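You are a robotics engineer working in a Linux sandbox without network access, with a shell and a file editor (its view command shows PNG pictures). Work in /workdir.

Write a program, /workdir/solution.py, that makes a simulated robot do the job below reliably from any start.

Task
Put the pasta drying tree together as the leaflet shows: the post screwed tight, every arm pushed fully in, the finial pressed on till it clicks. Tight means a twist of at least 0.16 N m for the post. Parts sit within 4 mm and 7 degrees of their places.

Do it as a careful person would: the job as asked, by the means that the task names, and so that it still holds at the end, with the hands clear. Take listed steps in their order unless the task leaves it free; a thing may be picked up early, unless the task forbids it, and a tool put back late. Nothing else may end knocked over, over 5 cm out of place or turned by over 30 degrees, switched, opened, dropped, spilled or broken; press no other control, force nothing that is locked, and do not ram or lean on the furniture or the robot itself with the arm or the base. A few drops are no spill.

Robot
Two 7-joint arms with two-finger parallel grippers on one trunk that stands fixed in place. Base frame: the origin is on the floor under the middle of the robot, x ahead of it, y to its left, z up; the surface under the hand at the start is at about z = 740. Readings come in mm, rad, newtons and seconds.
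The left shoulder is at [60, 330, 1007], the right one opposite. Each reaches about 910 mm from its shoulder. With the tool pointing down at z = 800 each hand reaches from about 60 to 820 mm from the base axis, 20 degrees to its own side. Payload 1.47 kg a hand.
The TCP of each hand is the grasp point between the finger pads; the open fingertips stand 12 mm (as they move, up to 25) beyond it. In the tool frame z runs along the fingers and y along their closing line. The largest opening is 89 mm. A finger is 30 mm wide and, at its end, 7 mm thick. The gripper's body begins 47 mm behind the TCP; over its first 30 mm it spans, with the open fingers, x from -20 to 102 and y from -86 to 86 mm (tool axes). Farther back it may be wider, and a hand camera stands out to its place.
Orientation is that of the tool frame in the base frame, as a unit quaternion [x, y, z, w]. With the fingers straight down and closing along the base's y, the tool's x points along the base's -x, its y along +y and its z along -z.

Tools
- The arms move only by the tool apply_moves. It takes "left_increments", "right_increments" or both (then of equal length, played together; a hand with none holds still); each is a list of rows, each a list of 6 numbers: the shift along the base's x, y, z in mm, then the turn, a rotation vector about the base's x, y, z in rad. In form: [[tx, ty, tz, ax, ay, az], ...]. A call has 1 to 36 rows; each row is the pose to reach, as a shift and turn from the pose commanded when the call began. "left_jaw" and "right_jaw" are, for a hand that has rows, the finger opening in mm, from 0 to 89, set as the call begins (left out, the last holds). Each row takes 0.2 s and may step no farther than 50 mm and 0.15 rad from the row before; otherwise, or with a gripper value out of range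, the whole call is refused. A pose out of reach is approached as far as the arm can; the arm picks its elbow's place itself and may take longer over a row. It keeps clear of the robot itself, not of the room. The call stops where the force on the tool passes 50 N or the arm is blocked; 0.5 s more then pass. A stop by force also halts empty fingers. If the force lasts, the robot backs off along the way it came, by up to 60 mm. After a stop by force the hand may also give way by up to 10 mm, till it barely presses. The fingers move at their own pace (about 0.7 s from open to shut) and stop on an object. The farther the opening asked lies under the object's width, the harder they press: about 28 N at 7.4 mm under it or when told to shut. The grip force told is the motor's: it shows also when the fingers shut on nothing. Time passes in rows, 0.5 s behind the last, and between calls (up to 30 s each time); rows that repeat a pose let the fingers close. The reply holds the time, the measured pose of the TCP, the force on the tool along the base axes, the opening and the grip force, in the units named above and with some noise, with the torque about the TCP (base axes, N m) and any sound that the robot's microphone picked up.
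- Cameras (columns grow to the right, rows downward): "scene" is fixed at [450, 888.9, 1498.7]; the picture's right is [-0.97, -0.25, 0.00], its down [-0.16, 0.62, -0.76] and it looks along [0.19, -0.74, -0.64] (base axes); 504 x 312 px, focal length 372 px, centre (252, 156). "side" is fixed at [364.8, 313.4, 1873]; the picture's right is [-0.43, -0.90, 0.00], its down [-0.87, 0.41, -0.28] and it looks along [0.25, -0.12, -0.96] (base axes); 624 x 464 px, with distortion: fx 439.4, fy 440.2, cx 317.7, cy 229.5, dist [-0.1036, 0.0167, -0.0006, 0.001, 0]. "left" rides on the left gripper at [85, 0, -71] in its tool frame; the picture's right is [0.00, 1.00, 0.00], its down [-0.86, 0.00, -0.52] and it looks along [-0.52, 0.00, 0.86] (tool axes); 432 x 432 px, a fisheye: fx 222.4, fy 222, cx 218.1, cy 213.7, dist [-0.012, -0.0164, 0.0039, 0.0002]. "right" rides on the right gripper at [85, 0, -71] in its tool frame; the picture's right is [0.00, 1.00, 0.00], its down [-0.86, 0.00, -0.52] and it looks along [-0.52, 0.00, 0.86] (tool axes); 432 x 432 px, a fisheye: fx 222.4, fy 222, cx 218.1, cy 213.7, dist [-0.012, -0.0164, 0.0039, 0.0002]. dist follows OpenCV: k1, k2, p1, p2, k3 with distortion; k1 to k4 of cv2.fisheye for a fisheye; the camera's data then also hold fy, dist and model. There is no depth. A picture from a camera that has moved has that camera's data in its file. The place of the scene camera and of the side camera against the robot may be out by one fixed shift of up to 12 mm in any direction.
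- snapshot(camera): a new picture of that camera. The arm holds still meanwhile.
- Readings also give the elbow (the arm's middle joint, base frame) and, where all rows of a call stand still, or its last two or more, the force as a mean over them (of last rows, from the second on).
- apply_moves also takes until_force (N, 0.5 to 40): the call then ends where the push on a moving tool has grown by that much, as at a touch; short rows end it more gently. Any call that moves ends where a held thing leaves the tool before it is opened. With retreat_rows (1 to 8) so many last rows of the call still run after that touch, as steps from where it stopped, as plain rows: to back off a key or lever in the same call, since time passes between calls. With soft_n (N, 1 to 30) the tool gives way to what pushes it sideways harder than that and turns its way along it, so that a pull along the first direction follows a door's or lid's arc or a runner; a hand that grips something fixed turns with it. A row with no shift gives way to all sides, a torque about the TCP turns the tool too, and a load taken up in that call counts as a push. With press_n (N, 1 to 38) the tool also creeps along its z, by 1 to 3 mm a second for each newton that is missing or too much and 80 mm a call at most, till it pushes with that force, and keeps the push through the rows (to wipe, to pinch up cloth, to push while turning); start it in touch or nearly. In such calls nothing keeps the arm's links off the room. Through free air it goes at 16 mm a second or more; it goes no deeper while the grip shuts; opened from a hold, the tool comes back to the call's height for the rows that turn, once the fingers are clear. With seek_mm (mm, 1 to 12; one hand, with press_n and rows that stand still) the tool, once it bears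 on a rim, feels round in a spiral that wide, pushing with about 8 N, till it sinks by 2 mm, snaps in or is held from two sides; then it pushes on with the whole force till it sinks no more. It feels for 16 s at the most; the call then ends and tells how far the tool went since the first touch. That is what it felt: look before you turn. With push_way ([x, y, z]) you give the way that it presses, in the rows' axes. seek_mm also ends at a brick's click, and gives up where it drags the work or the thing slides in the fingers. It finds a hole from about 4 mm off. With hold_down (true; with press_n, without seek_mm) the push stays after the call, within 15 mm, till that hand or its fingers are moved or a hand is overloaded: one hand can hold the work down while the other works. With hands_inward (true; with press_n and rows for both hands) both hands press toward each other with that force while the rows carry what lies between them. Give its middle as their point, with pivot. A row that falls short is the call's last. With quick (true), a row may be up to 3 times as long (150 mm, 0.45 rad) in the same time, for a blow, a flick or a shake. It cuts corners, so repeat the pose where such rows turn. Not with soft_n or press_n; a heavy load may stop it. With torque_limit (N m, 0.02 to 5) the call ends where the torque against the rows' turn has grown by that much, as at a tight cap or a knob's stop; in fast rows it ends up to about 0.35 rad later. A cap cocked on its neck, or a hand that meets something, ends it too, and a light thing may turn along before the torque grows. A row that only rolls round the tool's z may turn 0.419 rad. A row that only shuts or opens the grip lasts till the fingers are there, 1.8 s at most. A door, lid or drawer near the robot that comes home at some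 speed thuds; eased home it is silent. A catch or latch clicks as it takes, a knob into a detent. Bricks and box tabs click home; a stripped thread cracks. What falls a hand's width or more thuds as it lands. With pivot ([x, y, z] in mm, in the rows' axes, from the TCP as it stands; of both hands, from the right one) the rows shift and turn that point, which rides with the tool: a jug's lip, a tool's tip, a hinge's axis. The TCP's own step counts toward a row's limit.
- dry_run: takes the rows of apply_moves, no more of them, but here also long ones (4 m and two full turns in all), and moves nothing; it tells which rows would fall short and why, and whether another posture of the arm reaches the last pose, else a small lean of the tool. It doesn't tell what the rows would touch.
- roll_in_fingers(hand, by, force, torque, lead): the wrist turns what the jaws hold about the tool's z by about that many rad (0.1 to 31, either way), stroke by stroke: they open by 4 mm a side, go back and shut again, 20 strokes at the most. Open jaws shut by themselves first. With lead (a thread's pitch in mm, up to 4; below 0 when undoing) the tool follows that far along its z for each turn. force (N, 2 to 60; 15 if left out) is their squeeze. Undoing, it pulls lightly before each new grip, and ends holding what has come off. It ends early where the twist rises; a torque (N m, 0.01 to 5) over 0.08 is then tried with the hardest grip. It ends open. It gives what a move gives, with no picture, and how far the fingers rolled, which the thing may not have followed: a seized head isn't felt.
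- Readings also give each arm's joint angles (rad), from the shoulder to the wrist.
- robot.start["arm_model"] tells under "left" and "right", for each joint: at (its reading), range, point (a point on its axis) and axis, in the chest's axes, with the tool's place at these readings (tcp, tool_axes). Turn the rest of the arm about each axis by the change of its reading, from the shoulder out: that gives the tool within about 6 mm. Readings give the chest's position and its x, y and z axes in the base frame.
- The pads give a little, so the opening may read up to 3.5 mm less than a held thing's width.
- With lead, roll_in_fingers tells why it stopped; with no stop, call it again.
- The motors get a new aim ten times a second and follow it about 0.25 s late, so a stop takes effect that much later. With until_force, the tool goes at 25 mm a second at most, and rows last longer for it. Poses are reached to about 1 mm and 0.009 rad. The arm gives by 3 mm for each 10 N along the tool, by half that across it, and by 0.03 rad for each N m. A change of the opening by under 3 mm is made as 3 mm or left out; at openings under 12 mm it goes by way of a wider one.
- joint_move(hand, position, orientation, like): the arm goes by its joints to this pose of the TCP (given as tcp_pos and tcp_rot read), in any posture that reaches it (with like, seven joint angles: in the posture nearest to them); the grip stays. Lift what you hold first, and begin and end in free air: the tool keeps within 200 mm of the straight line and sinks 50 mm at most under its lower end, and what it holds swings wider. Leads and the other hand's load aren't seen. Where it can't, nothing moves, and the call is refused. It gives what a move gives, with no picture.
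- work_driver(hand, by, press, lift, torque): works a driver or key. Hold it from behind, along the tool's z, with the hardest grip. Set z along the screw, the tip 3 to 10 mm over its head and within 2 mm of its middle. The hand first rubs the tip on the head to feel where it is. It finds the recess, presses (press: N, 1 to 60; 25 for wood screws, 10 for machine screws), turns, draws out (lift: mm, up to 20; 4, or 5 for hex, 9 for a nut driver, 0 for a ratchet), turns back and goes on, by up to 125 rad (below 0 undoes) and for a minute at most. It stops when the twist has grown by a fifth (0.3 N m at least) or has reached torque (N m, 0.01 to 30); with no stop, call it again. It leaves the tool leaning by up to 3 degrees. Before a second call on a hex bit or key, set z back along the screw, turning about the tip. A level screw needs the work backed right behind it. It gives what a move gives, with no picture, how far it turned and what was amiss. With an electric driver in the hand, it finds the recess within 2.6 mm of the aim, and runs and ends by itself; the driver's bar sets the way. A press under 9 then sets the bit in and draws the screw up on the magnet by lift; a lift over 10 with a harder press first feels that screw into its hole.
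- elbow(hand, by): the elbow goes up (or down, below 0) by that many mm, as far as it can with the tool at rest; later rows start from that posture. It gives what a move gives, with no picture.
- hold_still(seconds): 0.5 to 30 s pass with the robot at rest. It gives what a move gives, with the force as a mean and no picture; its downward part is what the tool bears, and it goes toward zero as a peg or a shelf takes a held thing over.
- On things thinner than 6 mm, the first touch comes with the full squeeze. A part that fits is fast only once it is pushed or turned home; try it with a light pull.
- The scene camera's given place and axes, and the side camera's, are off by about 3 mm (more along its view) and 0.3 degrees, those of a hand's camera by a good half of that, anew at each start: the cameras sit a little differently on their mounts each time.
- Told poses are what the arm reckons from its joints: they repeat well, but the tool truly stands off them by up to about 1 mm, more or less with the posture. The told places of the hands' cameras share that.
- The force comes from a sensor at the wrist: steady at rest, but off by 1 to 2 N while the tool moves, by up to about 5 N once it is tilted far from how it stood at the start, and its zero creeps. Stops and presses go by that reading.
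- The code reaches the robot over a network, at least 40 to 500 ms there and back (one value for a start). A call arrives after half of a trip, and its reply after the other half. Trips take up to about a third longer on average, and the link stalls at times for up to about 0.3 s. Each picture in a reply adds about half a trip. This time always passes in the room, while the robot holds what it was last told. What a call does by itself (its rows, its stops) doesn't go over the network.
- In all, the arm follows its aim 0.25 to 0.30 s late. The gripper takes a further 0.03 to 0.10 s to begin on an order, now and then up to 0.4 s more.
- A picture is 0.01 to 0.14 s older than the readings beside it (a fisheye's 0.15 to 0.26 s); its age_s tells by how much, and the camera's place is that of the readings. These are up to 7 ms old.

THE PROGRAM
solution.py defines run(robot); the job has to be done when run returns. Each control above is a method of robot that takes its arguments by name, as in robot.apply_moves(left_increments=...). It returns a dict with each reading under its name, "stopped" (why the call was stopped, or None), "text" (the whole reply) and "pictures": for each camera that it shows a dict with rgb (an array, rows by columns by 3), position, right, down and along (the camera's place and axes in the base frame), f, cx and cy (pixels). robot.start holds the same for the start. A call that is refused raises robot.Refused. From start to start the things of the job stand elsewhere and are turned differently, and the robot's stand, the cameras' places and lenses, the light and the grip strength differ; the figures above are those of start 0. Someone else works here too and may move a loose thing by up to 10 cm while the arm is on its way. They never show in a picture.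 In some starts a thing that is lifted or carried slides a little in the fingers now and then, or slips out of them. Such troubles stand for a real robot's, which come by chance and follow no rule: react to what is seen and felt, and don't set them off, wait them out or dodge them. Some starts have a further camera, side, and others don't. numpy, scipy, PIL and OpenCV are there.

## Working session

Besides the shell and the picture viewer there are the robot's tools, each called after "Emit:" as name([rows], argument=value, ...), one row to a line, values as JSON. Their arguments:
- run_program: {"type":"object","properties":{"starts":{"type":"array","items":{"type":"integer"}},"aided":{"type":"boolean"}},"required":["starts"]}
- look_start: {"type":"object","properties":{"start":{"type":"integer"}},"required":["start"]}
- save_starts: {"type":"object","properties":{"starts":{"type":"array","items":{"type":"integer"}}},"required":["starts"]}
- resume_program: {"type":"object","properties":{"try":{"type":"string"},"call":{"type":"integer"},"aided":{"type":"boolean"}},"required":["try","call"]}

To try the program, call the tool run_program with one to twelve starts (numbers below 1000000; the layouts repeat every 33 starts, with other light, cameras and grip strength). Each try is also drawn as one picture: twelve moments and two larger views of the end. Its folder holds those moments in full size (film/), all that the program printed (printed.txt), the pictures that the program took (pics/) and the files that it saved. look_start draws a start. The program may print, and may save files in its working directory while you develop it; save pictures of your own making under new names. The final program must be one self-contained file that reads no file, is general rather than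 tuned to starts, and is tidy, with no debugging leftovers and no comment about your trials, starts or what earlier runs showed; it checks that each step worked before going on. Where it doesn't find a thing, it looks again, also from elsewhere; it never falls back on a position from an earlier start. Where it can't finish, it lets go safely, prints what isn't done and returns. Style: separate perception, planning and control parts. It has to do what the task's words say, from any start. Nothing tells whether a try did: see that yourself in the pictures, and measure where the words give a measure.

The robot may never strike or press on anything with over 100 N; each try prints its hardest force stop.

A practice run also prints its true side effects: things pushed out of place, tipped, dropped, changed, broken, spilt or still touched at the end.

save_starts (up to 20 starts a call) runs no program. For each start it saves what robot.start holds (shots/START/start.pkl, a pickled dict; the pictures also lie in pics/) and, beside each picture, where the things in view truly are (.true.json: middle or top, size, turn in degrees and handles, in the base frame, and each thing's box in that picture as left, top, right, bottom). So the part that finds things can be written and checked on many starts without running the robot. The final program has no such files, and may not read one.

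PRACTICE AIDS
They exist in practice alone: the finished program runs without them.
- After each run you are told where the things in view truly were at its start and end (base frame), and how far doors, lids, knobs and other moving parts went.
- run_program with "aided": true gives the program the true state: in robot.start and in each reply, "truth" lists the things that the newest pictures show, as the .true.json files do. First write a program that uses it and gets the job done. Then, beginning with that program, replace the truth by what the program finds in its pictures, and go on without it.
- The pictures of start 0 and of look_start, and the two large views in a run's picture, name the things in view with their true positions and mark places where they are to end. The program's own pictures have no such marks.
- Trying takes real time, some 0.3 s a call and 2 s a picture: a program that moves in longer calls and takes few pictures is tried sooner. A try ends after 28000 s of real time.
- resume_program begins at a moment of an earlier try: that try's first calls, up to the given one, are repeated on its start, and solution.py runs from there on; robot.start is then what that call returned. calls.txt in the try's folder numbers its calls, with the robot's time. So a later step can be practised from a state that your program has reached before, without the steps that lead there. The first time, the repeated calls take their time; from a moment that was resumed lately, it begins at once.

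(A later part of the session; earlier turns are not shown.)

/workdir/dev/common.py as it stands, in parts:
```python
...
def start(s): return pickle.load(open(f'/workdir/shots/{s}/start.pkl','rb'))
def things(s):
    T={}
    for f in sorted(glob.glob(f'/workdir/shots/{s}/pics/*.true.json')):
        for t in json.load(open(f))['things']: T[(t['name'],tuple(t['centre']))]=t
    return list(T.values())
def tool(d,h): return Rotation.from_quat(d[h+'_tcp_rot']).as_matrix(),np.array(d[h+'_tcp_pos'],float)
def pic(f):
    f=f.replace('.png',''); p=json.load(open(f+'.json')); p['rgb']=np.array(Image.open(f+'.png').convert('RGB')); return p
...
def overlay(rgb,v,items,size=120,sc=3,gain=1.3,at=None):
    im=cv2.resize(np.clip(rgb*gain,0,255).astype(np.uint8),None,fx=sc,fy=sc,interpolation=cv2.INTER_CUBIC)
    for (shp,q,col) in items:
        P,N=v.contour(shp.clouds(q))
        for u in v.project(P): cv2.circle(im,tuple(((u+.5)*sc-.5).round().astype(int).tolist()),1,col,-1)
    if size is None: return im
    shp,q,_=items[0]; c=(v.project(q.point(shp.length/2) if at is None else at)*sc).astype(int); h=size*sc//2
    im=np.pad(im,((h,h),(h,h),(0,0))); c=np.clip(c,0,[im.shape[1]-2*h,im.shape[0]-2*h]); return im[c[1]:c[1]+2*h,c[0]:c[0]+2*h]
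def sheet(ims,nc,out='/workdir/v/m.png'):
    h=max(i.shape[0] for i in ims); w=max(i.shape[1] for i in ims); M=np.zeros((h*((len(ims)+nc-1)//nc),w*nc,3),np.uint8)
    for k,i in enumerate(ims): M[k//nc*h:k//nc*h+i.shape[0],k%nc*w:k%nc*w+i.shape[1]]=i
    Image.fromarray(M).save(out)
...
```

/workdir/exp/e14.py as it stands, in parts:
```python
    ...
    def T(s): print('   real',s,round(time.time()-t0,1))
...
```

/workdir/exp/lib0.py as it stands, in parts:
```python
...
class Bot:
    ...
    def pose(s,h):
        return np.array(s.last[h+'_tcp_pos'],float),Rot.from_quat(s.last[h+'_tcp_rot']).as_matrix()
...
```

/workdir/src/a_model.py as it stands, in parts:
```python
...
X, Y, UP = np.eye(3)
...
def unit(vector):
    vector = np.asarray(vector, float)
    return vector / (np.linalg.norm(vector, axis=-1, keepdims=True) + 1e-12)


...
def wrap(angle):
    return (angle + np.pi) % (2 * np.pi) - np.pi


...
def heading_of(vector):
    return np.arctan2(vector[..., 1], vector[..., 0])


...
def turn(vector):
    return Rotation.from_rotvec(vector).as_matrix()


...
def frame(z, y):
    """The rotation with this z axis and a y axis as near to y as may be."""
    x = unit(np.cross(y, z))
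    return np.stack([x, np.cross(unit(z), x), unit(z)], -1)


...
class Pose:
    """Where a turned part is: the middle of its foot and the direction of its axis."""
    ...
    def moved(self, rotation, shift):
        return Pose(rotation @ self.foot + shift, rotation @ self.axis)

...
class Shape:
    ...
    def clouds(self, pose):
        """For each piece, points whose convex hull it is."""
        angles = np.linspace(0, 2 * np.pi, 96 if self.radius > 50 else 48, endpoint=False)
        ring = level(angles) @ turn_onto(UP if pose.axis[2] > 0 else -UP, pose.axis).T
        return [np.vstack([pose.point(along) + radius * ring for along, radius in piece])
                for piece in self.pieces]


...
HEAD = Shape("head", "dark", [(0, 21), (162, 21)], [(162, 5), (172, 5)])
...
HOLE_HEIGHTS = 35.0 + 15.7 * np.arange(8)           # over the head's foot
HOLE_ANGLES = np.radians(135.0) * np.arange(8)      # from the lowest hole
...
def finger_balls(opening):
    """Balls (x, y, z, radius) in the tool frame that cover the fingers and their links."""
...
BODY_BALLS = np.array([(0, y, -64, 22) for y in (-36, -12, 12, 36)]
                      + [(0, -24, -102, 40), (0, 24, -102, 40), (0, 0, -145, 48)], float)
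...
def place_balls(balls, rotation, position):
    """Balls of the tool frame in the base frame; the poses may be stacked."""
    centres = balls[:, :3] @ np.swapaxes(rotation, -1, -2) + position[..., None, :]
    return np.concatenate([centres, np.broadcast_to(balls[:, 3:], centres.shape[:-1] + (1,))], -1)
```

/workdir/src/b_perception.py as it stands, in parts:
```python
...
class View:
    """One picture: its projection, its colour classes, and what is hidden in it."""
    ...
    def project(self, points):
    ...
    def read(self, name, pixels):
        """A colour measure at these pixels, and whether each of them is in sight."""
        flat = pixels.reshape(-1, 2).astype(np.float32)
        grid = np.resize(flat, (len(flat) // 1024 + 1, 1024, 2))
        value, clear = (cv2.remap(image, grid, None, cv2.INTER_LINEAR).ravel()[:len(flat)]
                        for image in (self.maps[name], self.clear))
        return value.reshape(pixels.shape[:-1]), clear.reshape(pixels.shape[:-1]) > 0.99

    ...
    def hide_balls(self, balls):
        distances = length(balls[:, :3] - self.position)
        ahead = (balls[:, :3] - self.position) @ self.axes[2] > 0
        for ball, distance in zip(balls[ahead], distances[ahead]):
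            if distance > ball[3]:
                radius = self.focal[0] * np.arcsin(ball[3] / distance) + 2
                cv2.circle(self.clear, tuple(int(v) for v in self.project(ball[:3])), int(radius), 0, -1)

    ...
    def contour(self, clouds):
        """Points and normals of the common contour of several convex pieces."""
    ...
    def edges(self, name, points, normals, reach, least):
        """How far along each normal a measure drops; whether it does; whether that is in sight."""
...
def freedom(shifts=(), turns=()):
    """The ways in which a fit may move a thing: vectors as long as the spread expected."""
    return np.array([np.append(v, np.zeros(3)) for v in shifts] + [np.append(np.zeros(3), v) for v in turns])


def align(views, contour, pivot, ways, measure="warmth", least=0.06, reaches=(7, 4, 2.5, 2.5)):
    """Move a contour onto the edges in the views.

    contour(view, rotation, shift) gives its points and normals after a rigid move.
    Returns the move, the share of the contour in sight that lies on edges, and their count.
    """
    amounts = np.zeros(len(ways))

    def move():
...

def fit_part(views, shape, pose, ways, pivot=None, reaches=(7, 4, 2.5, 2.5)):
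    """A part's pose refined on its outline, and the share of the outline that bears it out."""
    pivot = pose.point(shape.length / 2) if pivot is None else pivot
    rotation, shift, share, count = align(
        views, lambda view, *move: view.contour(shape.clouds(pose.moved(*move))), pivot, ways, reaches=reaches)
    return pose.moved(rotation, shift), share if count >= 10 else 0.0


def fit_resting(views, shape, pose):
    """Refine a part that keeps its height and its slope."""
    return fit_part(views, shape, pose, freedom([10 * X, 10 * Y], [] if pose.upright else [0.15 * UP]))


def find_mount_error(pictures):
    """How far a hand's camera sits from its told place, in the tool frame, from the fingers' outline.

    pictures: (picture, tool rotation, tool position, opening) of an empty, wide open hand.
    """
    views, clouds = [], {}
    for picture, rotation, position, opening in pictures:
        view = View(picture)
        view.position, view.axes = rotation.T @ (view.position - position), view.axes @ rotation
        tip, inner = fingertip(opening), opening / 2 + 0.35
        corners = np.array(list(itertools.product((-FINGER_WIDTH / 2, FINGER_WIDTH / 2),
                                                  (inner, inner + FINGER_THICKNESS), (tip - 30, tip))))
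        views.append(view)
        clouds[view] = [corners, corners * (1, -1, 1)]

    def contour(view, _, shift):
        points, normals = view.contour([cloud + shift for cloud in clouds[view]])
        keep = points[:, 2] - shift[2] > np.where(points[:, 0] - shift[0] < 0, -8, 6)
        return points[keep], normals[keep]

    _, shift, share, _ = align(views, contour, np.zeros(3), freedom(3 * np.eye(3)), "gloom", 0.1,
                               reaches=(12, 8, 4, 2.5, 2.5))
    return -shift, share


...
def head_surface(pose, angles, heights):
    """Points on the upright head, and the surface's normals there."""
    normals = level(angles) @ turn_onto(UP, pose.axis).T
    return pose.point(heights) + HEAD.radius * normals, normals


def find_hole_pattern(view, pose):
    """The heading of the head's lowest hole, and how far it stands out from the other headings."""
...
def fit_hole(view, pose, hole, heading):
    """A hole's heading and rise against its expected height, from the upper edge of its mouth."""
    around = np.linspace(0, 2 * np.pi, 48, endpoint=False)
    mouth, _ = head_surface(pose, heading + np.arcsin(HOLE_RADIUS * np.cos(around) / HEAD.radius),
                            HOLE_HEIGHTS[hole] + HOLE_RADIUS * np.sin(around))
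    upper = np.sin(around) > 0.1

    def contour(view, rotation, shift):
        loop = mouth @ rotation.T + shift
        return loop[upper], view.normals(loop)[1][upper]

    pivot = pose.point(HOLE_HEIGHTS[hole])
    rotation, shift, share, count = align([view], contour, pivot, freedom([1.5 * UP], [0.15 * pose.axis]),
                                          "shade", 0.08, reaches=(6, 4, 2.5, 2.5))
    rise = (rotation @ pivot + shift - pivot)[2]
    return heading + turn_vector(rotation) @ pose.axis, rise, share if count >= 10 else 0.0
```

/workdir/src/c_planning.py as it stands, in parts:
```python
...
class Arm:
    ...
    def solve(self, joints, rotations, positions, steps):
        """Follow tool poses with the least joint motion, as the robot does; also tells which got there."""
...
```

View /workdir/start0/pics/000_side.png

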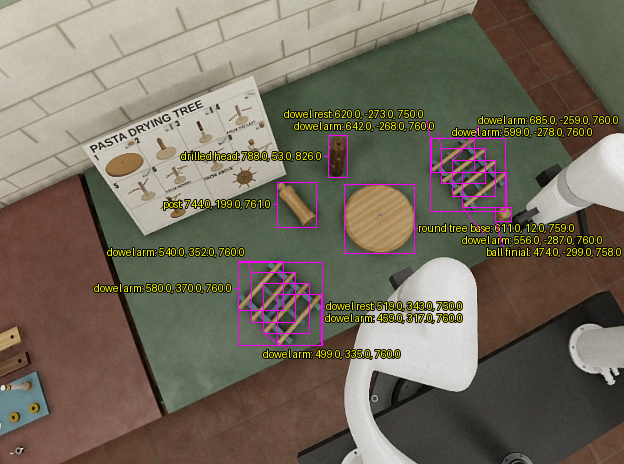

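```bash
cd /workdir; cat exp/lib0.py exp/lib1.py; for i in 9 11 12 13 14; do echo "--- e$i"; cat exp/e$i.py; done; ls runs; ls runs/016_start9; cat mont.py; cat dev/t_find.py
```

```text
import numpy as np, pickle, os, time
from scipy.spatial.transform import Rotation as Rot
np.set_printoptions(precision=2, suppress=True, linewidth=200)
def unit(v):
    v=np.asarray(v,float); return v/np.linalg.norm(v)
def frame(z,x):
    z=unit(z); x=np.asarray(x,float); x=unit(x-z*(x@z)); return np.column_stack([x,np.cross(z,x),z])
def rv(v): return Rot.from_rotvec(v).as_matrix()
def tilted(heading,tilt):
    """tool z leans from straight down towards heading; camera behind/below"""
    h=np.array([np.cos(heading),np.sin(heading),0]); z=h*np.sin(tilt)-np.array([0,0,1])*np.cos(tilt)
    return frame(z,-h*np.cos(tilt)-np.array([0,0,1])*np.sin(tilt))
def tilted_up(heading,tilt):
    return tilted(heading,tilt)@rv([0,0,np.pi])
class Bot:
    def __init__(s,robot):
        s.r=robot; s.last=robot.start; s.cmd={h:s.pose(h) for h in('left','right')}
    def pose(s,h):
        return np.array(s.last[h+'_tcp_pos'],float),Rot.from_quat(s.last[h+'_tcp_rot']).as_matrix()
    def call(s,name,verbose=False,**k):
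        r=getattr(s.r,name)(**k)
        if 'left_tcp_pos' in r or 'right_tcp_pos' in r: s.last={**s.last,**r}
        if verbose: print('>>',name,{a:b for a,b in k.items() if 'incr' not in a},'\n',r['text'],'\npics',list(r.get('pictures',{})))
        return r
    def rows(s,h,p,R,step=40,turn=0.13,hold=0):
        p0,R0=s.cmd[h]; d=np.asarray(p,float)-p0; w=Rot.from_matrix(R@R0.T).as_rotvec()
        n=int(max(1,np.ceil(np.linalg.norm(d)/step),np.ceil(np.linalg.norm(w)/turn)))
        rows=[list(map(float,np.r_[d,w]*(i+1)/n)) for i in range(n)]
        return rows+[rows[-1]]*hold
    def go(s,h,p=None,R=None,jaw=None,step=40,turn=0.13,hold=0,verbose=False,**k):
        if p is None: p=s.cmd[h][0]
        if R is None: R=s.cmd[h][1]
        rows=s.rows(h,p,R,step,turn,hold)
        assert len(rows)<=36,len(rows)
        kw={h+'_increments':rows}
        if jaw is not None: kw[h+'_jaw']=jaw
        r=s.call('apply_moves',verbose,**kw,**k)
        pm,Rm=s.pose(h); e=np.linalg.norm(pm-p); a=np.linalg.norm(Rot.from_matrix(Rm@R.T).as_rotvec())
        print(h,'go',np.asarray(p),'err',pm-p,round(a,4),'F',r[h+'_contact_force'],'T',r[h+'_ft_torque'],'w',r[h+'_gripper_width'],r[h+'_finger_force'],'stop',r['stopped'],'t',r['clock'])
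        s.cmd[h]=(np.asarray(p,float),R) if (r['stopped'] is None and e<5 and a<0.05 and not k) else (pm,Rm)
        return r
    def jm(s,h,p,R,like=None,verbose=False):
        k={} if like is None else {'like':list(map(float,like))}
        r=s.call('joint_move',verbose,hand=h,position=list(map(float,p)),orientation=list(map(float,Rot.from_matrix(R).as_quat())),**k)
        s.cmd[h]=s.pose(h); print(h,'jm',np.asarray(p),'err',s.cmd[h][0]-p,r[h+'_joint angles'],r['stopped'],r['clock'])
        return r
    def snap(s,cam,verbose=False):
        return s.call('snapshot',verbose,camera=cam)['pictures'][cam]
CAM_P=np.array([85,0,-71.]); CAM_A=unit([-0.518,0,0.8555])
def look(target,dist,R):
    return np.asarray(target,float)-R@(CAM_P+CAM_A*dist)
def best_ik(k,p,R,qnow,n=30,seed=0):
    rng=np.random.default_rng(seed); best=None
    for i in range(n):
        q0=np.array(qnow) if i==0 else np.array([rng.uniform(-1,1),rng.uniform(-.3,1),rng.uniform(-1,1),rng.uniform(.7,2.2),rng.uniform(-1.5,1.5),rng.uniform(-.5,2),rng.uniform(-2.8,2.8)])
        q,ok=k.ik(np.asarray(p,float),R,q0,40)
        if not ok: continue
        m=np.minimum(q-k.rng[:,0],k.rng[:,1]-q).min(); P=k.fk(q)[2]
        c=-min(m,0.5)*4+0.1*np.abs(q-qnow).sum()-P[3][2]/300+0.3*abs(q[4])+0.2*abs(q[2])
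        if best is None or c<best[0]: best=(c,q)
    return None if best is None else best[1]
def jgo(b,h,p,R):
    k=b.kin[h]; q=best_ik(k,p,R,np.array(b.last[h+'_joint angles'])); print('plan',q)
    return b.jm(h,p,R,like=q)
def truth(b,r=None):
    r=r or b.r.snapshot(camera='side')
    for t in r.get('truth',[]):
        if t['name'] not in('dowel rest','leaflet') and (t['name']!='dowel arm' or t['centre'][2]!=760): print('   T',t['name'],t['centre'],t['yaw'],t['tilt'],t['foot_top_z'])
def mkbot(robot):
    b=Bot(robot); m=pickle.load(open('/workdir/shots/0/start.pkl','rb')); b.kin={h:Kin(m,h) for h in('left','right')}; return b
def short(r):
    print('\n'.join(l for l in r['text'].split('\n') if not any(w in l for w in('chest','elbow','_tcp_rot'))))
def short(r,h=None):
    o={'left':'right','right':'left',None:'@@'}[h]
    print(' | '.join(l for l in r['text'].split('\n') if not any(w in l for w in('chest','elbow','_tcp_rot','joint')) and not l.startswith(o+'_')))
def still(b,h,n=2,**k):
    r=b.call('apply_moves',**{h+'_increments':[[0]*6]*n},**k); b.cmd[h]=b.pose(h); short(r,h); print('  keys',[k for k in r if not k.startswith(('left','right','chest'))]); return r
def tr(b,*names):
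    r=b.r.snapshot(camera='side')
    for t in r.get('truth',[]):
        if any(n in t['name'] for n in names) and (t['name']!='dowel arm' or t['centre'][2]!=760): print('   T',t['name'],t['centre'],t['yaw'],t['tilt'],t['foot_top_z'])
def spin(b,h,a,step=0.4,hold=0,**k):
    n=int(np.ceil(abs(a)/step)); rows=[[0,0,0,0,0,a*(i+1)/n] for i in range(n)]
    r=b.call('apply_moves',**{h+'_increments':rows+[rows[-1]]*hold},**k); b.cmd[h]=b.pose(h); short(r,h); print(r[h+'_joint angles']); return r
def dry(b,h,*poses):
    p0,R0=b.cmd[h]; rows=[list(map(float,np.r_[np.asarray(p)-p0,Rot.from_matrix(R@R0.T).as_rotvec()])) for p,R in poses]
    t=time.time(); r=b.r.dry_run(**{h+'_increments':rows}); print('DRY',np.asarray(poses[-1][0]),r['text'],round(time.time()-t,1)); return r
def hv(deg): a=np.radians(deg); return np.array([np.cos(a),np.sin(a),0])
--- e9
def run(robot):
    b=mkbot(robot); h='left'
    B=np.array([476.5,79,876.]); a=np.radians(88); u=np.array([np.cos(a),np.sin(a),0]); Hh=B+u*21+[0,0,113]
    R=tilted_up(a+np.pi,np.radians(75))
    first=True
    for el in (35,20,10,0,-10):
        e=np.radians(el); cam=Hh+105*(u*np.cos(e)+np.array([0,0,np.sin(e)]))
        if first: jgo(b,h,cam-R@CAM_P+u*50,R); first=False
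        b.go(h,cam-R@CAM_P,R,hold=2); b.snap(h)
    b.go(h,b.cmd[h][0]+u*70+[0,0,50])
    R=tilted_up(np.radians(-31),np.radians(10))
    jgo(b,h,[440,341,900],R)
    b.go(h,[420,353,795],hold=2); b.snap(h)
    h='right'
    F=np.array([431,-89,758.]); R=tilted_up(np.radians(10),np.radians(0))
    jgo(b,h,F+[0,0,120],R); b.go(h,F+[0,0,50],hold=2); b.snap(h); b.go(h,F+[0,0,8],hold=2,jaw=60); b.snap(h)
    b.go(h,jaw=0,hold=5); b.snap(h); b.go(h,F+[0,0,100],hold=2); b.snap(h)
    R=tilted_up(np.radians(40),np.radians(85))
    jgo(b,h,[380,-30,1050],R); b.snap('scene')
    R=tilted_up(np.radians(-110),np.radians(70))
    jgo(b,'left',np.array([430,100,1085])-R@CAM_P,R); b.snap('left')
--- e11
def run(robot):
    b=mkbot(robot); h='left'
    p0=b.cmd[h][0].copy(); R=b.cmd[h][1]
    for i in range(1,9):
        r=b.go(h,p0+[0,-i*1.0,0],hold=3); print('    R',r['right_mean force'],r['right_tcp_pos'],[k for k in r if 'sound' in k or 'mic' in k])
        if i in(4,8): tr(b,'arm','head','base')
    for i in (4,0,-2,-4):
        r=b.go(h,p0+[0,-i*1.0,0],hold=3); print('    R',r['right_mean force'],r['right_tcp_pos'])
    tr(b,'arm','head','base')
    still(b,h,n=6,press_n=10,push_way=[0,-1,0]); tr(b,'arm','head','base')
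    b.go(h,jaw=40,hold=4); b.go(h,b.cmd[h][0]+[0,40,60],hold=2); tr(b,'arm','head','base'); b.snap(h)
    R=b.cmd['right'][1]
    b.go('right',R=rv([0,0,np.radians(135)])@R,hold=2,turn=0.3);tr(b,'arm','head','base')
--- e12
def run(robot):
    b=mkbot(robot); h='right'
    B=np.array([476.5,79,876.])
    R=tilted_up(np.radians(10),0)
    def fin():
        r=robot.snapshot(camera='right'); return np.array([t['centre'] for t in r['truth'] if 'finial' in t['name']][0],float)
    F=np.array([431,-89,758.])
    jgo(b,h,F+[0,0,120],R); F=fin(); b.go(h,F+[0,0,50],hold=2); F=fin(); b.go(h,F+[0,0,50],hold=2); F=fin(); b.go(h,F+[0,0,12],hold=2,jaw=60); print(fin())
    b.go(h,jaw=0,hold=5); b.snap(h); b.go(h,F+[0,0,340],hold=2); b.snap(h); tr(b,'finial')
    b.go(h,B+[0,0,160+30+25],hold=2); b.snap(h); tr(b,'finial','head')
    RL=tilted_up(np.radians(-90),np.radians(100))
    try:
        jgo(b,'left',np.array([476,79+175,1020])-RL@CAM_P,RL); b.snap('left')
    except robot.Refused as e: print(e)
    short(b.go(h,B+[0,0,160+30-5],until_force=3)); tr(b,'finial','head'); b.snap('left')
    for f in (5,10,15,20):
        still(b,h,n=6,press_n=f); tr(b,'finial','head')
    b.snap('left')
--- e13
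def run(robot):
    b=mkbot(robot); h='right'
    for i in range(12):
        r=b.call('apply_moves',right_increments=[[0,0,0,0,0,-0.012]]*4); print(i,r['right_ft_torque'],r['right_joint angles'][6],r.get('heard'),r['stopped'])
    tr(b,'post','base')
    for i in range(8):
        r=b.call('apply_moves',right_increments=[[0,0,0,0,0,-0.04]]*4); print(i,r['right_ft_torque'],r['right_joint angles'][6],r.get('heard'),r['stopped'])
    tr(b,'post','base')
--- e14
def run(robot):
    b=mkbot(robot); h='right'; t0=time.time()
    def T(s): print('   real',s,round(time.time()-t0,1))
    r=robot.start
    for hand,y in (('left',200),('right',-200)):
        R=tilted_up(0,np.radians(31)); jgo(b,hand,np.array([400,y,1250])-R@CAM_P,R); T('jm')
    b.call('hold_still',seconds=0.5); T('hold')
    b.snap('left'); T('snap'); b.snap('right'); T('snap'); r=robot.snapshot(camera='scene'); T('scene')
    B=np.array([t['centre'] for t in r['truth'] if 'base' in t['name']][0],float); B[2]=766
    R=tilted_up(np.radians(30),np.radians(0))
    jgo(b,h,B+[0,0,150],R); b.go(h,B+[0,0,28],jaw=30,hold=2); b.snap(h); b.go(h,jaw=0,hold=5)
    b.go(h,B+[-100,0,28],step=15,hold=2); b.go(h,B+[-120,-20,28],step=15,hold=2); T('drag'); b.snap(h)
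    b.go(h,jaw=30,hold=3); b.go(h,B+[-120,-20,150])
003_start0
004_start9
005_start9
006_start9
007_start9
008_start9
009_start9
010_start9
011_start9
012_start9
013_start9
014_start9
015_start9
016_start9
017_start9
018_start15
018_start2
018_start32
calls.txt
film
film.png
pics
printed.txt
solution.py
import sys
from PIL import Image, ImageDraw
out=sys.argv[1]; sc=float(sys.argv[2]); nc=int(sys.argv[3]); fs=sys.argv[4:]
ims=[Image.open(f).convert('RGB') for f in fs]
w=int(max(i.width for i in ims)*sc); h=int(max(i.height for i in ims)*sc)
M=Image.new('RGB',(w*nc,h*((len(ims)+nc-1)//nc)))
for k,(i,f) in enumerate(zip(ims,fs)):
    i=i.resize((int(i.width*sc),int(i.height*sc)),Image.BICUBIC); ImageDraw.Draw(i).text((3,3),f.split('/')[-1],fill=(255,255,0))
    M.paste(i,((k%nc)*w,(k//nc)*h))
M.save(out)
from common import *
for s in map(int,sys.argv[1:]) if sys.argv[1:] else range(33):
    d=start(s); t0=time.time(); views=[handview(d,h) for h in SIDES]+[View(d['pictures']['scene'])]
    fr=find_table_edges(views); lf=find_leaflet(views); T=things(s); t1=time.time()
    out=f'{s} table {np.array(fr)} leaf '+('None' if lf is None else f'{lf[0][:2]} {np.degrees(lf[1]):.0f}')+''.join(f" (T {t['centre']} {t['yaw']})" for t in T if t['name']=='leaflet')
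    spots=grid((fr[0],fr[1]),(-560,620),5.).reshape(-1,2)
    for shp,hgt,ly,n in((BASE,753,0,1),(HEAD,826,0,1),(POST,761,1,1),(FINIAL,758,0,1),(DOWEL,760,1,8)):
        F=find_parts(views,shp,spots,hgt,ly,n); C=np.array([t['centre'] for t in T if NAMES.get(t['name']) is shp])[:,:2]
        e=[length(C-p.point(shp.length/2)[:2]).min() for sc,p in F]
        out+=f' | {shp.name} {len(F)} '+(f'{F[-1][0]:.2f} e{max(e):.0f}' if F else '')
        if shp is BASE and F: spots=spots[length(spots-F[0][1].foot[:2])>95]
    print(out,f'{t1-t0:.1f} {time.time()-t1:.1f}s',flush=True)
```

```bash
cd /workdir; sed -n 1,12p runs/016_start9/calls.txt | cut -c1-200; tail -n 12 runs/013_start9/printed.txt | cut -c1-260; tail -n 22 runs/016_start9/printed.txt | cut -c1-300; python3 - <<'E'
import sys; sys.path.insert(0,'dev')
from common import *
d=start(0); print([k for k in d]); print(d['arm_model']['left']['range']); print({k:v for k,v in d['pictures']['left'].items() if k!='rgb'}); print(things(0)[0]); print([t for t in things(0) if 'rest' in t['name']][0])
print([s for s in range(33) if 'side' in start(s)['pictures']])
E
```

```text
1 2.6 s apply_moves
2 6.5 s joint_move
3 6.6 s snapshot
4 8.4 s apply_moves
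5 8.5 s snapshot
6 11.0 s apply_moves
7 11.1 s snapshot
8 13.1 s apply_moves
9 18.1 s joint_move
10 18.1 s snapshot
11 19.6 s apply_moves
12 19.7 s snapshot
    return b.jm(h,p,R,like=q)
           ~~~~^^^^^^^^^^^^^^
  File "solution.py", line 44, in jm
    r=s.call('joint_move',verbose,hand=h,position=list(map(float,p)),orientation=list(map(float,Rot.from_matrix(R).as_quat())),**k)
  File "solution.py", line 21, in call
    r=getattr(s.r,name)(**k)
           ~~~~~~~~~~~~^^
Refused: it found no way there; nothing moved
plan [-1.23  0.83  1.08  2.28  1.04  1.25 -2.52]
left jm [476.   169.32 948.62] err [ 0.6  -0.92  0.18] [-1.229, 0.831, 1.077, 2.278, 1.047, 1.248, -2.522] None 219.7
right go [ 476.5   79.  1061. ] err [ 0.3 -0.2  8.9] 0.0049 F [-0.1, -0.2, -0.5] T [0.03, 0.03, 0.01] w 31.3 27.7 stop stopped in row 1 (right hand): the force on the tool changed by as much as was asked; the commanded pose now lies on the row's line, as far along as the tool got t 221.7
clock: 221.7 | left_tcp_pos: [476.3, 168.2, 948.6] | left_contact_force: [0.9, 0.2, -0.5] | left_ft_torque: [-0.08, -0.04, -0.16] | left_gripper_width: 88.8 | left_finger_force: 0.1 | right_tcp_pos: [476.8, 78.8, 1069.9] | right_contact_force: [-0.1, -0.2, -0.5] | right_ft_torque: [0.03, 0.03, 0.01]
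   T drilled head [476.0, 79.0, 962.0] -47.0 0 [876.0, 1048.0]
   T ball finial [477.0, 79.0, 1057.0] -113.0 0 [1039.0, 1075.0]
clock: 223.7 | right_tcp_pos: [476.7, 79.1, 1069.7] | right_contact_force: [-0.4, -0.7, 4.8] | right_mean force: [-0.35, -0.62, 4.21] | right_ft_torque: [-0.02, 0.08, 0.01] | right_gripper_width: 31.3 | right_finger_force: 28.1
  keys ['stopped', 'text', 'clock', 'truth', 'pictures']
   T drilled head [476.0, 79.0, 962.0] -47.0 0 [876.0, 1048.0]
   T ball finial [477.0, 79.0, 1057.0] -113.0 0 [1039.0, 1075.0]
clock: 225.7 | right_tcp_pos: [476.7, 78.9, 1068.5] | right_contact_force: [-0.8, -1.4, 9.1] | right_mean force: [-0.66, -0.91, 8.47] | right_ft_torque: [-0.09, 0.11, 0.01] | right_gripper_width: 31.3 | right_finger_force: 27.6 | heard: snap
  keys ['stopped', 'text', 'clock', 'heard', 'truth', 'pictures']
   T drilled head [477.0, 79.0, 962.0] -47.0 0 [876.0, 1048.0]
   T ball finial [477.0, 79.0, 1056.0] -113.0 0 [1038.0, 1074.0]
clock: 227.6 | right_tcp_pos: [477.1, 79.5, 1068.8] | right_contact_force: [-1.3, -2.2, 15.3] | right_mean force: [-1.22, -2.09, 13.68] | right_ft_torque: [-0.14, 0.1, 0.0] | right_gripper_width: 31.3 | right_finger_force: 27.6
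  keys ['stopped', 'text', 'clock', 'truth', 'pictures']
   T drilled head [477.0, 80.0, 962.0] -47.0 0 [876.0, 1048.0]
   T ball finial [477.0, 80.0, 1056.0] -113.0 0 [1038.0, 1074.0]
clock: 229.6 | right_tcp_pos: [476.7, 79.2, 1068.6] | right_contact_force: [-1.5, -1.4, 19.2] | right_mean force: [-1.57, -1.59, 18.17] | right_ft_torque: [-0.13, 0.08, -0.01] | right_gripper_width: 31.3 | right_finger_force: 28.0
  keys ['stopped', 'text', 'clock', 'truth', 'pictures']
   T drilled head [477.0, 79.0, 962.0] -47.0 0 [876.0, 1048.0]
   T ball finial [477.0, 79.0, 1056.0] -113.0 0 [1038.0, 1074.0]
['stopped', 'text', 'clock', 'left_tcp_pos', 'left_tcp_rot', 'left_contact_force', 'left_ft_torque', 'left_gripper_width', 'left_finger_force', 'left_joint angles', 'left_elbow', 'right_tcp_pos', 'right_tcp_rot', 'right_contact_force', 'right_ft_torque', 'right_gripper_width', 'right_finger_force', 'right_joint angles', 'right_elbow', 'chest position', 'chest axes', 'pictures', 'arm_model']
[[-3.05433, 3.05433], [-2.02458, 2.05949], [-3.05433, 3.05433], [-0.05236, 3.15905], [-3.05433, 3.05433], [-1.65806, 3.10669], [-3.05433, 3.05433]]
{'position': array([ 280.5,  142.4, 1159.6]), 'right': array([-0.,  1., -0.]), 'down': array([0.86, 0.  , 0.52]), 'along': array([ 0.52,  0.  , -0.86]), 'f': 222.4, 'cx': 218.1, 'cy': 213.7, 'fy': 222.0, 'dist': array([-0.01, -0.02,  0.  ,  0.  ]), 'model': 'fisheye', 'age_s': 0.234}
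{'name': 'round tree base', 'centre': [611.0, 12.0, 759.0], 'size': [190.0, 190.0, 38.0], 'yaw': -77.0, 'tilt': 0, 'foot_top_z': [740.0, 778.0], 'box': [344, 184, 414, 253]}
{'name': 'dowel rest', 'centre': [620.0, -273.0, 750.0], 'size': [124.0, 176.0, 20.0], 'yaw': -78.0, 'tilt': 0, 'foot_top_z': [740.0, 760.0], 'box': [430, 138, 505, 211]}
[0, 1, 2, 3, 4, 5, 6, 7, 8, 9, 10, 11, 12, 13, 14, 15, 16, 17, 18, 19, 20, 21, 22, 23, 24, 25, 26, 27, 28, 29, 30, 31, 32]
```

```bash
cd /workdir; python3 mont.py v/m.png 0.8 3 runs/014_start9/pics/136_left.png runs/014_start9/pics/139_left.png runs/013_start9/pics/120_left.png; ls runs/01[3-6]_start9/pics/*.png | tr '\n' ' '
```

```text
runs/013_start9/pics/120_left.png runs/013_start9/pics/122_left.png runs/013_start9/pics/124_left.png runs/013_start9/pics/126_left.png runs/013_start9/pics/128_left.png runs/013_start9/pics/133_left.png runs/013_start9/pics/136_right.png runs/013_start9/pics/138_right.png runs/013_start9/pics/140_right.png runs/013_start9/pics/143_right.png runs/014_start9/pics/121_right.png runs/014_start9/pics/124_side.png runs/014_start9/pics/127_left.png runs/014_start9/pics/129_left.png runs/014_start9/pics/131_left.png runs/014_start9/pics/133_side.png runs/014_start9/pics/136_left.png runs/014_start9/pics/137_side.png runs/014_start9/pics/139_left.png runs/014_start9/pics/140_right.png runs/014_start9/pics/141_scene.png runs/014_start9/pics/142_side.png runs/014_start9/pics/144_side.png runs/015_start9/pics/149_side.png runs/015_start9/pics/155_side.png runs/015_start9/pics/160_side.png runs/015_start9/pics/162_side.png runs/015_start9/pics/166_side.png runs/015_start9/pics/167_left.png runs/015_start9/pics/169_side.png runs/016_start9/pics/119_right.png runs/016_start9/pics/121_right.png runs/016_start9/pics/123_right.png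 runs/016_start9/pics/125_right.png runs/016_start9/pics/128_right.png runs/016_start9/pics/130_right.png runs/016_start9/pics/131_side.png runs/016_start9/pics/133_right.png runs/016_start9/pics/134_side.png runs/016_start9/pics/136_left.png runs/016_start9/pics/138_side.png runs/016_start9/pics/139_left.png runs/016_start9/pics/142_side.png runs/016_start9/pics/144_side.png runs/016_start9/pics/146_side.png runs/016_start9/pics/148_side.png runs/016_start9/pics/149_left.png 
```

View /workdir/v/m.png

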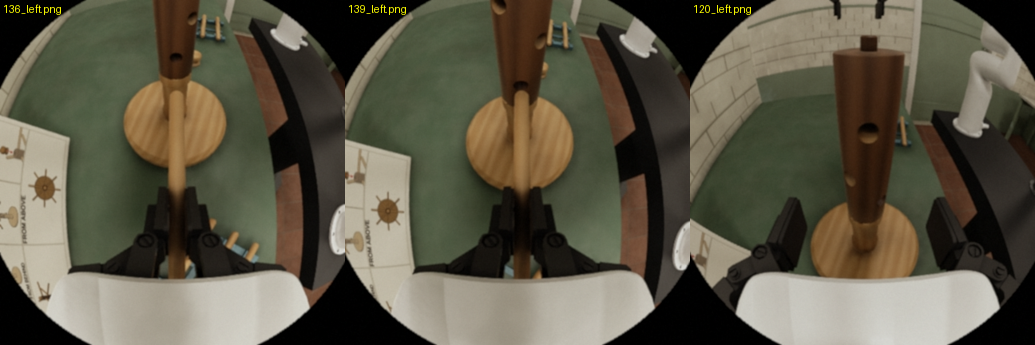

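```bash
cd /workdir; python3 - <<'E'
import re
f='src/a_model.py'; s=open(f).read()
s=s.replace('''    x = unit(np.cross(y, z))
    return np.stack([x, np.cross(unit(z), x), unit(z)], -1)''','''    x, z = np.broadcast_arrays(unit(np.cross(y, z)), unit(z))
    return np.stack([x, np.cross(z, x), z], -1)''')
open(f,'w').write(s)
f='src/b_perception.py'; s=open(f).read()
s=s.replace('''def fit_part(views, shape, pose, ways, pivot=None, reaches=(7, 4, 2.5, 2.5)):''','''def fit_part(views, shape, pose, ways, pivot=None):''')
s=s.replace('''        views, lambda view, *move: view.contour(shape.clouds(pose.moved(*move))), pivot, ways, reaches=reaches)''','''        views, lambda view, *move: view.contour(shape.clouds(pose.moved(*move))), pivot, ways,
        "warmth" if shape.colour == "pale" else "gloom")''')
s=s.replace('''def align(views, contour, pivot, ways, measure="warmth", least=0.06''','''def align(views, contour, pivot, ways, measure, least=0.06''')
open(f,'w').write(s)
E
cat > dev/t_hole.py <<'E'
from common import *
d=start(9); R,p=tool(d,'left'); e,sh=find_mount_error([(d['pictures']['left'],R,p,88.7)]); print(e,sh)
P0=d['pictures']['left']; A0=np.array([P0[k] for k in('right','down','along')])@R; c0=R.T@(np.array(P0['position'])-p)
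def tv(f,op):
    P=pic(f); A=np.array([P[k] for k in('right','down','along')]); R=A.T@A0; R=Rotation.from_matrix(R).as_matrix(); p=np.array(P['position'])-R@c0
    v=View(P,R@e); v.hide_balls(place_balls(np.vstack([finger_balls(op),BODY_BALLS]),R,p)); return P,v,R,p
ims=[]
for f,op in [('014_start9/pics/136_left',12),('014_start9/pics/139_left',12),('013_start9/pics/120_left',88),('013_start9/pics/124_left',88),('013_start9/pics/128_left',88),('016_start9/pics/136_left',88)]:
    P,v,R,p=tv('/workdir/runs/'+f,op)
    q,sh=fit_resting([v],HEAD,Pose(np.array([477,79,876.]),UP))
    h,m=find_hole_pattern(v,q); out=f'{f} head {q.foot} {sh:.2f} pattern {np.degrees(h):.0f} {m:.2f}'
    im=overlay(P['rgb'],v,[(HEAD,q,(0,255,0))],size=None,sc=2)
    for k in range(8):
        a=h+HOLE_ANGLES[k]
        if abs(wrap(a-heading_of(v.position-q.foot)))<0.5:
            a2,rise,s=fit_hole(v,q,k,a); out+=f' | hole{k} {np.degrees(wrap(a2-HOLE_ANGLES[k])):.1f} rise {rise:.1f} {s:.2f}'
            ar=np.linspace(0,6.28,16); M,_=head_surface(q,a2+np.arcsin(6.5*np.cos(ar)/21),HOLE_HEIGHTS[k]+rise+6.5*np.sin(ar))
            for u in v.project(M): cv2.circle(im,tuple(((u+.5)*2-.5).round().astype(int).tolist()),1,(0,255,255),-1)
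    print(out); ims.append(im[0:560,320:540])
sheet(ims,6)
E
cd dev; python3 t_hole.py; grep -h "drilled head" ../runs/013_start9/printed.txt ../runs/014_start9/printed.txt | head -3
```

```text
[ 2.35 -1.64 -1.92] 0.9137931034482759
014_start9/pics/136_left head [476.56  70.5  876.  ] 0.79 pattern 92 0.67 | hole0 90.0 rise -5.2 1.00
014_start9/pics/139_left head [476.67  73.37 876.  ] 0.81 pattern 90 1.20 | hole0 89.7 rise -3.6 1.00
013_start9/pics/120_left head [476.65  74.98 876.  ] 0.85 pattern 132 0.96 | hole5 133.4 rise 1.6 1.00
013_start9/pics/124_left head [476.46  75.44 876.  ] 0.90 pattern 132 1.21 | hole5 131.9 rise 2.1 0.83
013_start9/pics/128_left head [476.69  75.57 876.  ] 0.90 pattern 132 1.20 | hole5 131.6 rise 0.2 0.00
016_start9/pics/136_left head [477.39  75.71 876.  ] 0.97 pattern 135 1.22 | hole5 134.0 rise 1.9 0.91
   T drilled head [477.0, 79.0, 962.0] -89.0 0 [876.0, 1048.0]
   T drilled head [476.0, 79.0, 962.0] -89.0 0 [876.0, 1048.0]
   T drilled head [477.0, 79.0, 962.0] -89.0 0 [876.0, 1048.0]
```

View /workdir/v/m.png

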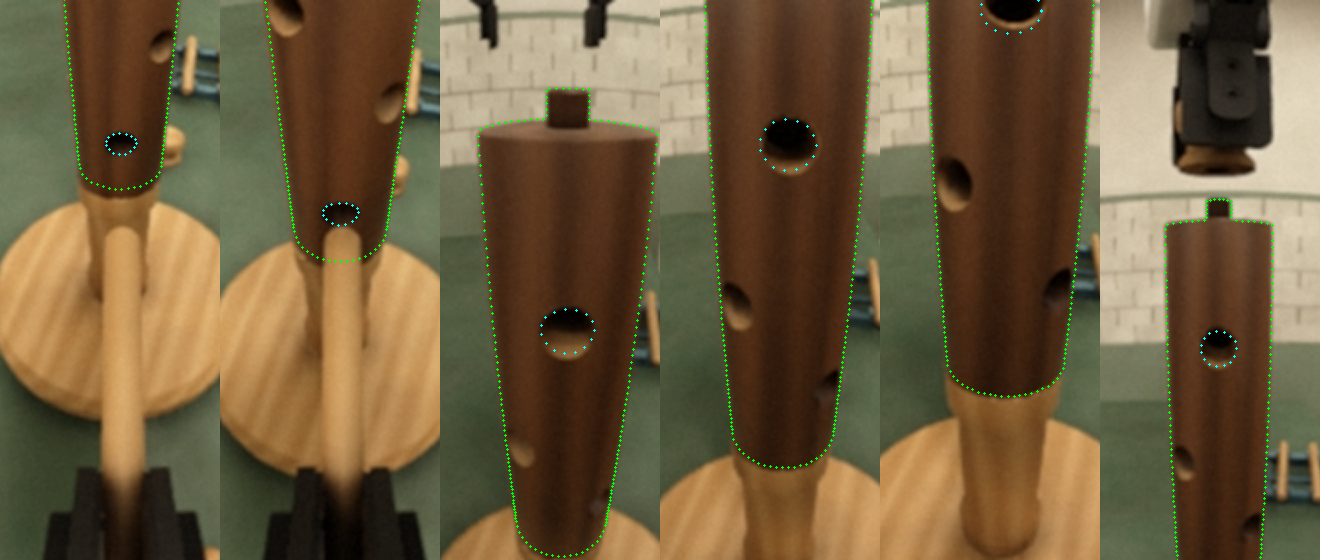

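```bash
cd /workdir; python3 - <<'E'
f='src/b_perception.py'; s=open(f).read()
old=s[s.index('def align('):s.index('def fit_part(')]
new='''def align(views, contour, pivot, ways, measure, least=0.06, reaches=(7, 4, 2.5, 2.5), swell=0.7):
    """Move a contour onto the edges in the views; blur may swell or shrink it by some pixels.

    contour(view, rotation, shift) gives its points and normals after a rigid move.
    Returns the move, and the share of the contour in sight that then lies on edges.
    """
    amounts = np.zeros(len(ways) + 1)

    def move():
        step = amounts[:-1] @ ways
        rotation = turn(step[3:])
        return rotation, pivot + step[:3] - rotation @ pivot

    for reach in reaches:
        slopes, errors, in_sight = [], [], 0
        for view in views:
            points, normals = contour(view, *move())
            offsets, found, seen = view.edges(measure, points, normals, reach, least)
            in_sight += seen.sum()
            points, normals = points[found], normals[found]
            drift = ways[:, None, :3] + np.cross(ways[:, None, 3:], points - pivot)
            flow = (view.project(points + 1e-3 * drift) - view.project(points)) / 1e-3
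            slopes.append(np.column_stack([(flow * normals).sum(-1).T, np.full(len(points), swell)]))
            errors.append(offsets[found] - swell * amounts[-1])
        slopes, errors = np.vstack(slopes), np.concatenate(errors)
        step = np.zeros(len(amounts))
        for scale in np.geomspace(reach, max(0.5, reach / 6), 8):
            weights = 0.5 / (1 + ((errors - slopes @ step) / scale) ** 2) ** 2
            step = np.linalg.solve(slopes.T * weights @ slopes + np.eye(len(amounts)),
                                   slopes.T * weights @ errors - amounts)
        amounts += step
    agreeing = (np.abs(errors - slopes @ step) < 1.2).sum()
    return *move(), agreeing / in_sight if agreeing >= 10 else 0.0


'''
s=s.replace(old,new)
s=s.replace('''    rotation, shift, share, count = align(
        views,''','''    rotation, shift, share = align(
        views,''').replace("    return pose.moved(rotation, shift), share if count >= 10 else 0.0","    return pose.moved(rotation, shift), share")
s=s.replace('''    _, shift, share, _ = align(views, contour, np.zeros(3), freedom(3 * np.eye(3)), "gloom", 0.1,
                               reaches=(12, 8, 4, 2.5, 2.5))''','''    _, shift, share = align(views, contour, np.zeros(3), freedom(3 * np.eye(3)), "gloom", 0.1,
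                            reaches=(12, 8, 4, 2.5, 2.5), swell=0)''')
s=s.replace('''    rotation, shift, share, count = align([view], contour, pivot, freedom([1.5 * UP], [0.15 * pose.axis]),
                                          "shade", 0.08, reaches=(6, 4, 2.5, 2.5))''','''    rotation, shift, share = align([view], contour, pivot, freedom([1.5 * UP], [0.15 * pose.axis]), "shade", 0.08)''')
s=s.replace("rise, share if count >= 10 else 0.0","rise, share")
open(f,'w').write(s)
E
cd dev; python3 t_hole.py; sed -i 's/q,sh=fit_resting(\[v\],HEAD,Pose(np.array(\[477,79,876.\]),UP))/q,sh=fit_part([v],HEAD,Pose(np.array([476.6,79,876.]),UP),freedom([3*X,0.01*Y]))/' t_hole.py; python3 t_hole.py; cat t_fit.py; python3 t_fit.py | tail -12
```

```text
[ 2.29 -1.61 -1.83] 0.9137931034482759
014_start9/pics/136_left head [476.65  78.14 876.  ] 0.96 pattern 90 0.96 | hole0 90.1 rise 0.5 1.00
014_start9/pics/139_left head [476.76  77.21 876.  ] 0.88 pattern 90 1.48 | hole0 89.8 rise 0.3 1.00
013_start9/pics/120_left head [476.67  76.03 876.  ] 0.89 pattern 132 1.10 | hole5 133.3 rise 1.9 1.00
013_start9/pics/124_left head [476.52  77.39 876.  ] 0.95 pattern 132 1.04 | hole5 131.5 rise 2.1 0.78
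013_start9/pics/128_left head [476.75  76.68 876.  ] 0.94 pattern 132 1.11 | hole5 131.0 rise -0.0 0.00
016_start9/pics/136_left head [477.34  77.11 876.  ] 0.97 pattern 135 1.12 | hole5 134.1 rise 1.4 0.70
[ 2.29 -1.61 -1.83] 0.9137931034482759
014_start9/pics/136_left head [476.68  79.   876.  ] 0.96 pattern 90 0.91 | hole0 90.2 rise 1.0 1.00
014_start9/pics/139_left head [476.83  79.   876.  ] 0.93 pattern 90 1.35 | hole0 90.1 rise 1.7 1.00
013_start9/pics/120_left head [476.79  79.   876.  ] 0.80 pattern 135 0.78 | hole5 133.1 rise 3.2 0.65
013_start9/pics/124_left head [476.61  79.   876.  ] 0.93 pattern 132 0.85 | hole5 131.3 rise 2.2 0.78
013_start9/pics/128_left head [476.89  79.   876.  ] 0.84 pattern 132 0.92 | hole5 130.8 rise -0.0 0.00
016_start9/pics/136_left head [477.34  79.   876.  ] 0.95 pattern 135 0.92 | hole5 134.1 rise 1.5 0.70
from common import *
ims=[]
for s in range(33):
    d=start(s)
    for h in SIDES:
        v=handview(d,h)
        for t in things(s):
            if t['name'] not in NAMES: continue
            shp=NAMES[t['name']]; q=tpose(t)
            if not v.read('pale',v.project(q.point(np.array([0,shp.length]))))[1].all(): continue
            f,share=fit_resting([v],shp,Pose(q.foot+[1,-1,0],q.axis))
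            e=length(f.point(shp.length/2)-q.point(shp.length/2)); a=np.degrees(wrap(heading_of(f.axis)-heading_of(q.axis))) if not q.upright else 0
            if (e>6 or abs(a)>3):
                print(s,h,shp.name,round(e,1),round(a,1),round(share,2),t['yaw'],t['tilt']); ims.append(overlay(d['pictures'][h]['rgb'],v,[(shp,q,(0,255,255)),(shp,f,(255,0,0))],100,2))
sheet(ims[:21],7)
25 left post 2.1 -12.9 0.99 135.0 90
25 right head 8.2 0 0.84 136.0 0
25 right post 0.9 -13.0 0.98 135.0 90
26 right post 1.6 -7.8 1.0 88.0 90
27 left post 0.4 12.7 0.96 -115.0 90
27 right post 4.2 12.8 0.95 -115.0 90
28 left post 1.5 22.0 1.0 -163.0 90
29 left post 2.0 7.5 0.97 -60.0 90
30 left post 2.0 -16.2 0.95 -146.0 90
31 left post 2.1 -11.1 1.0 121.0 90
32 left post 1.5 3.9 1.0 -9.0 90
32 right post 0.3 4.0 0.98 -9.0 90
```

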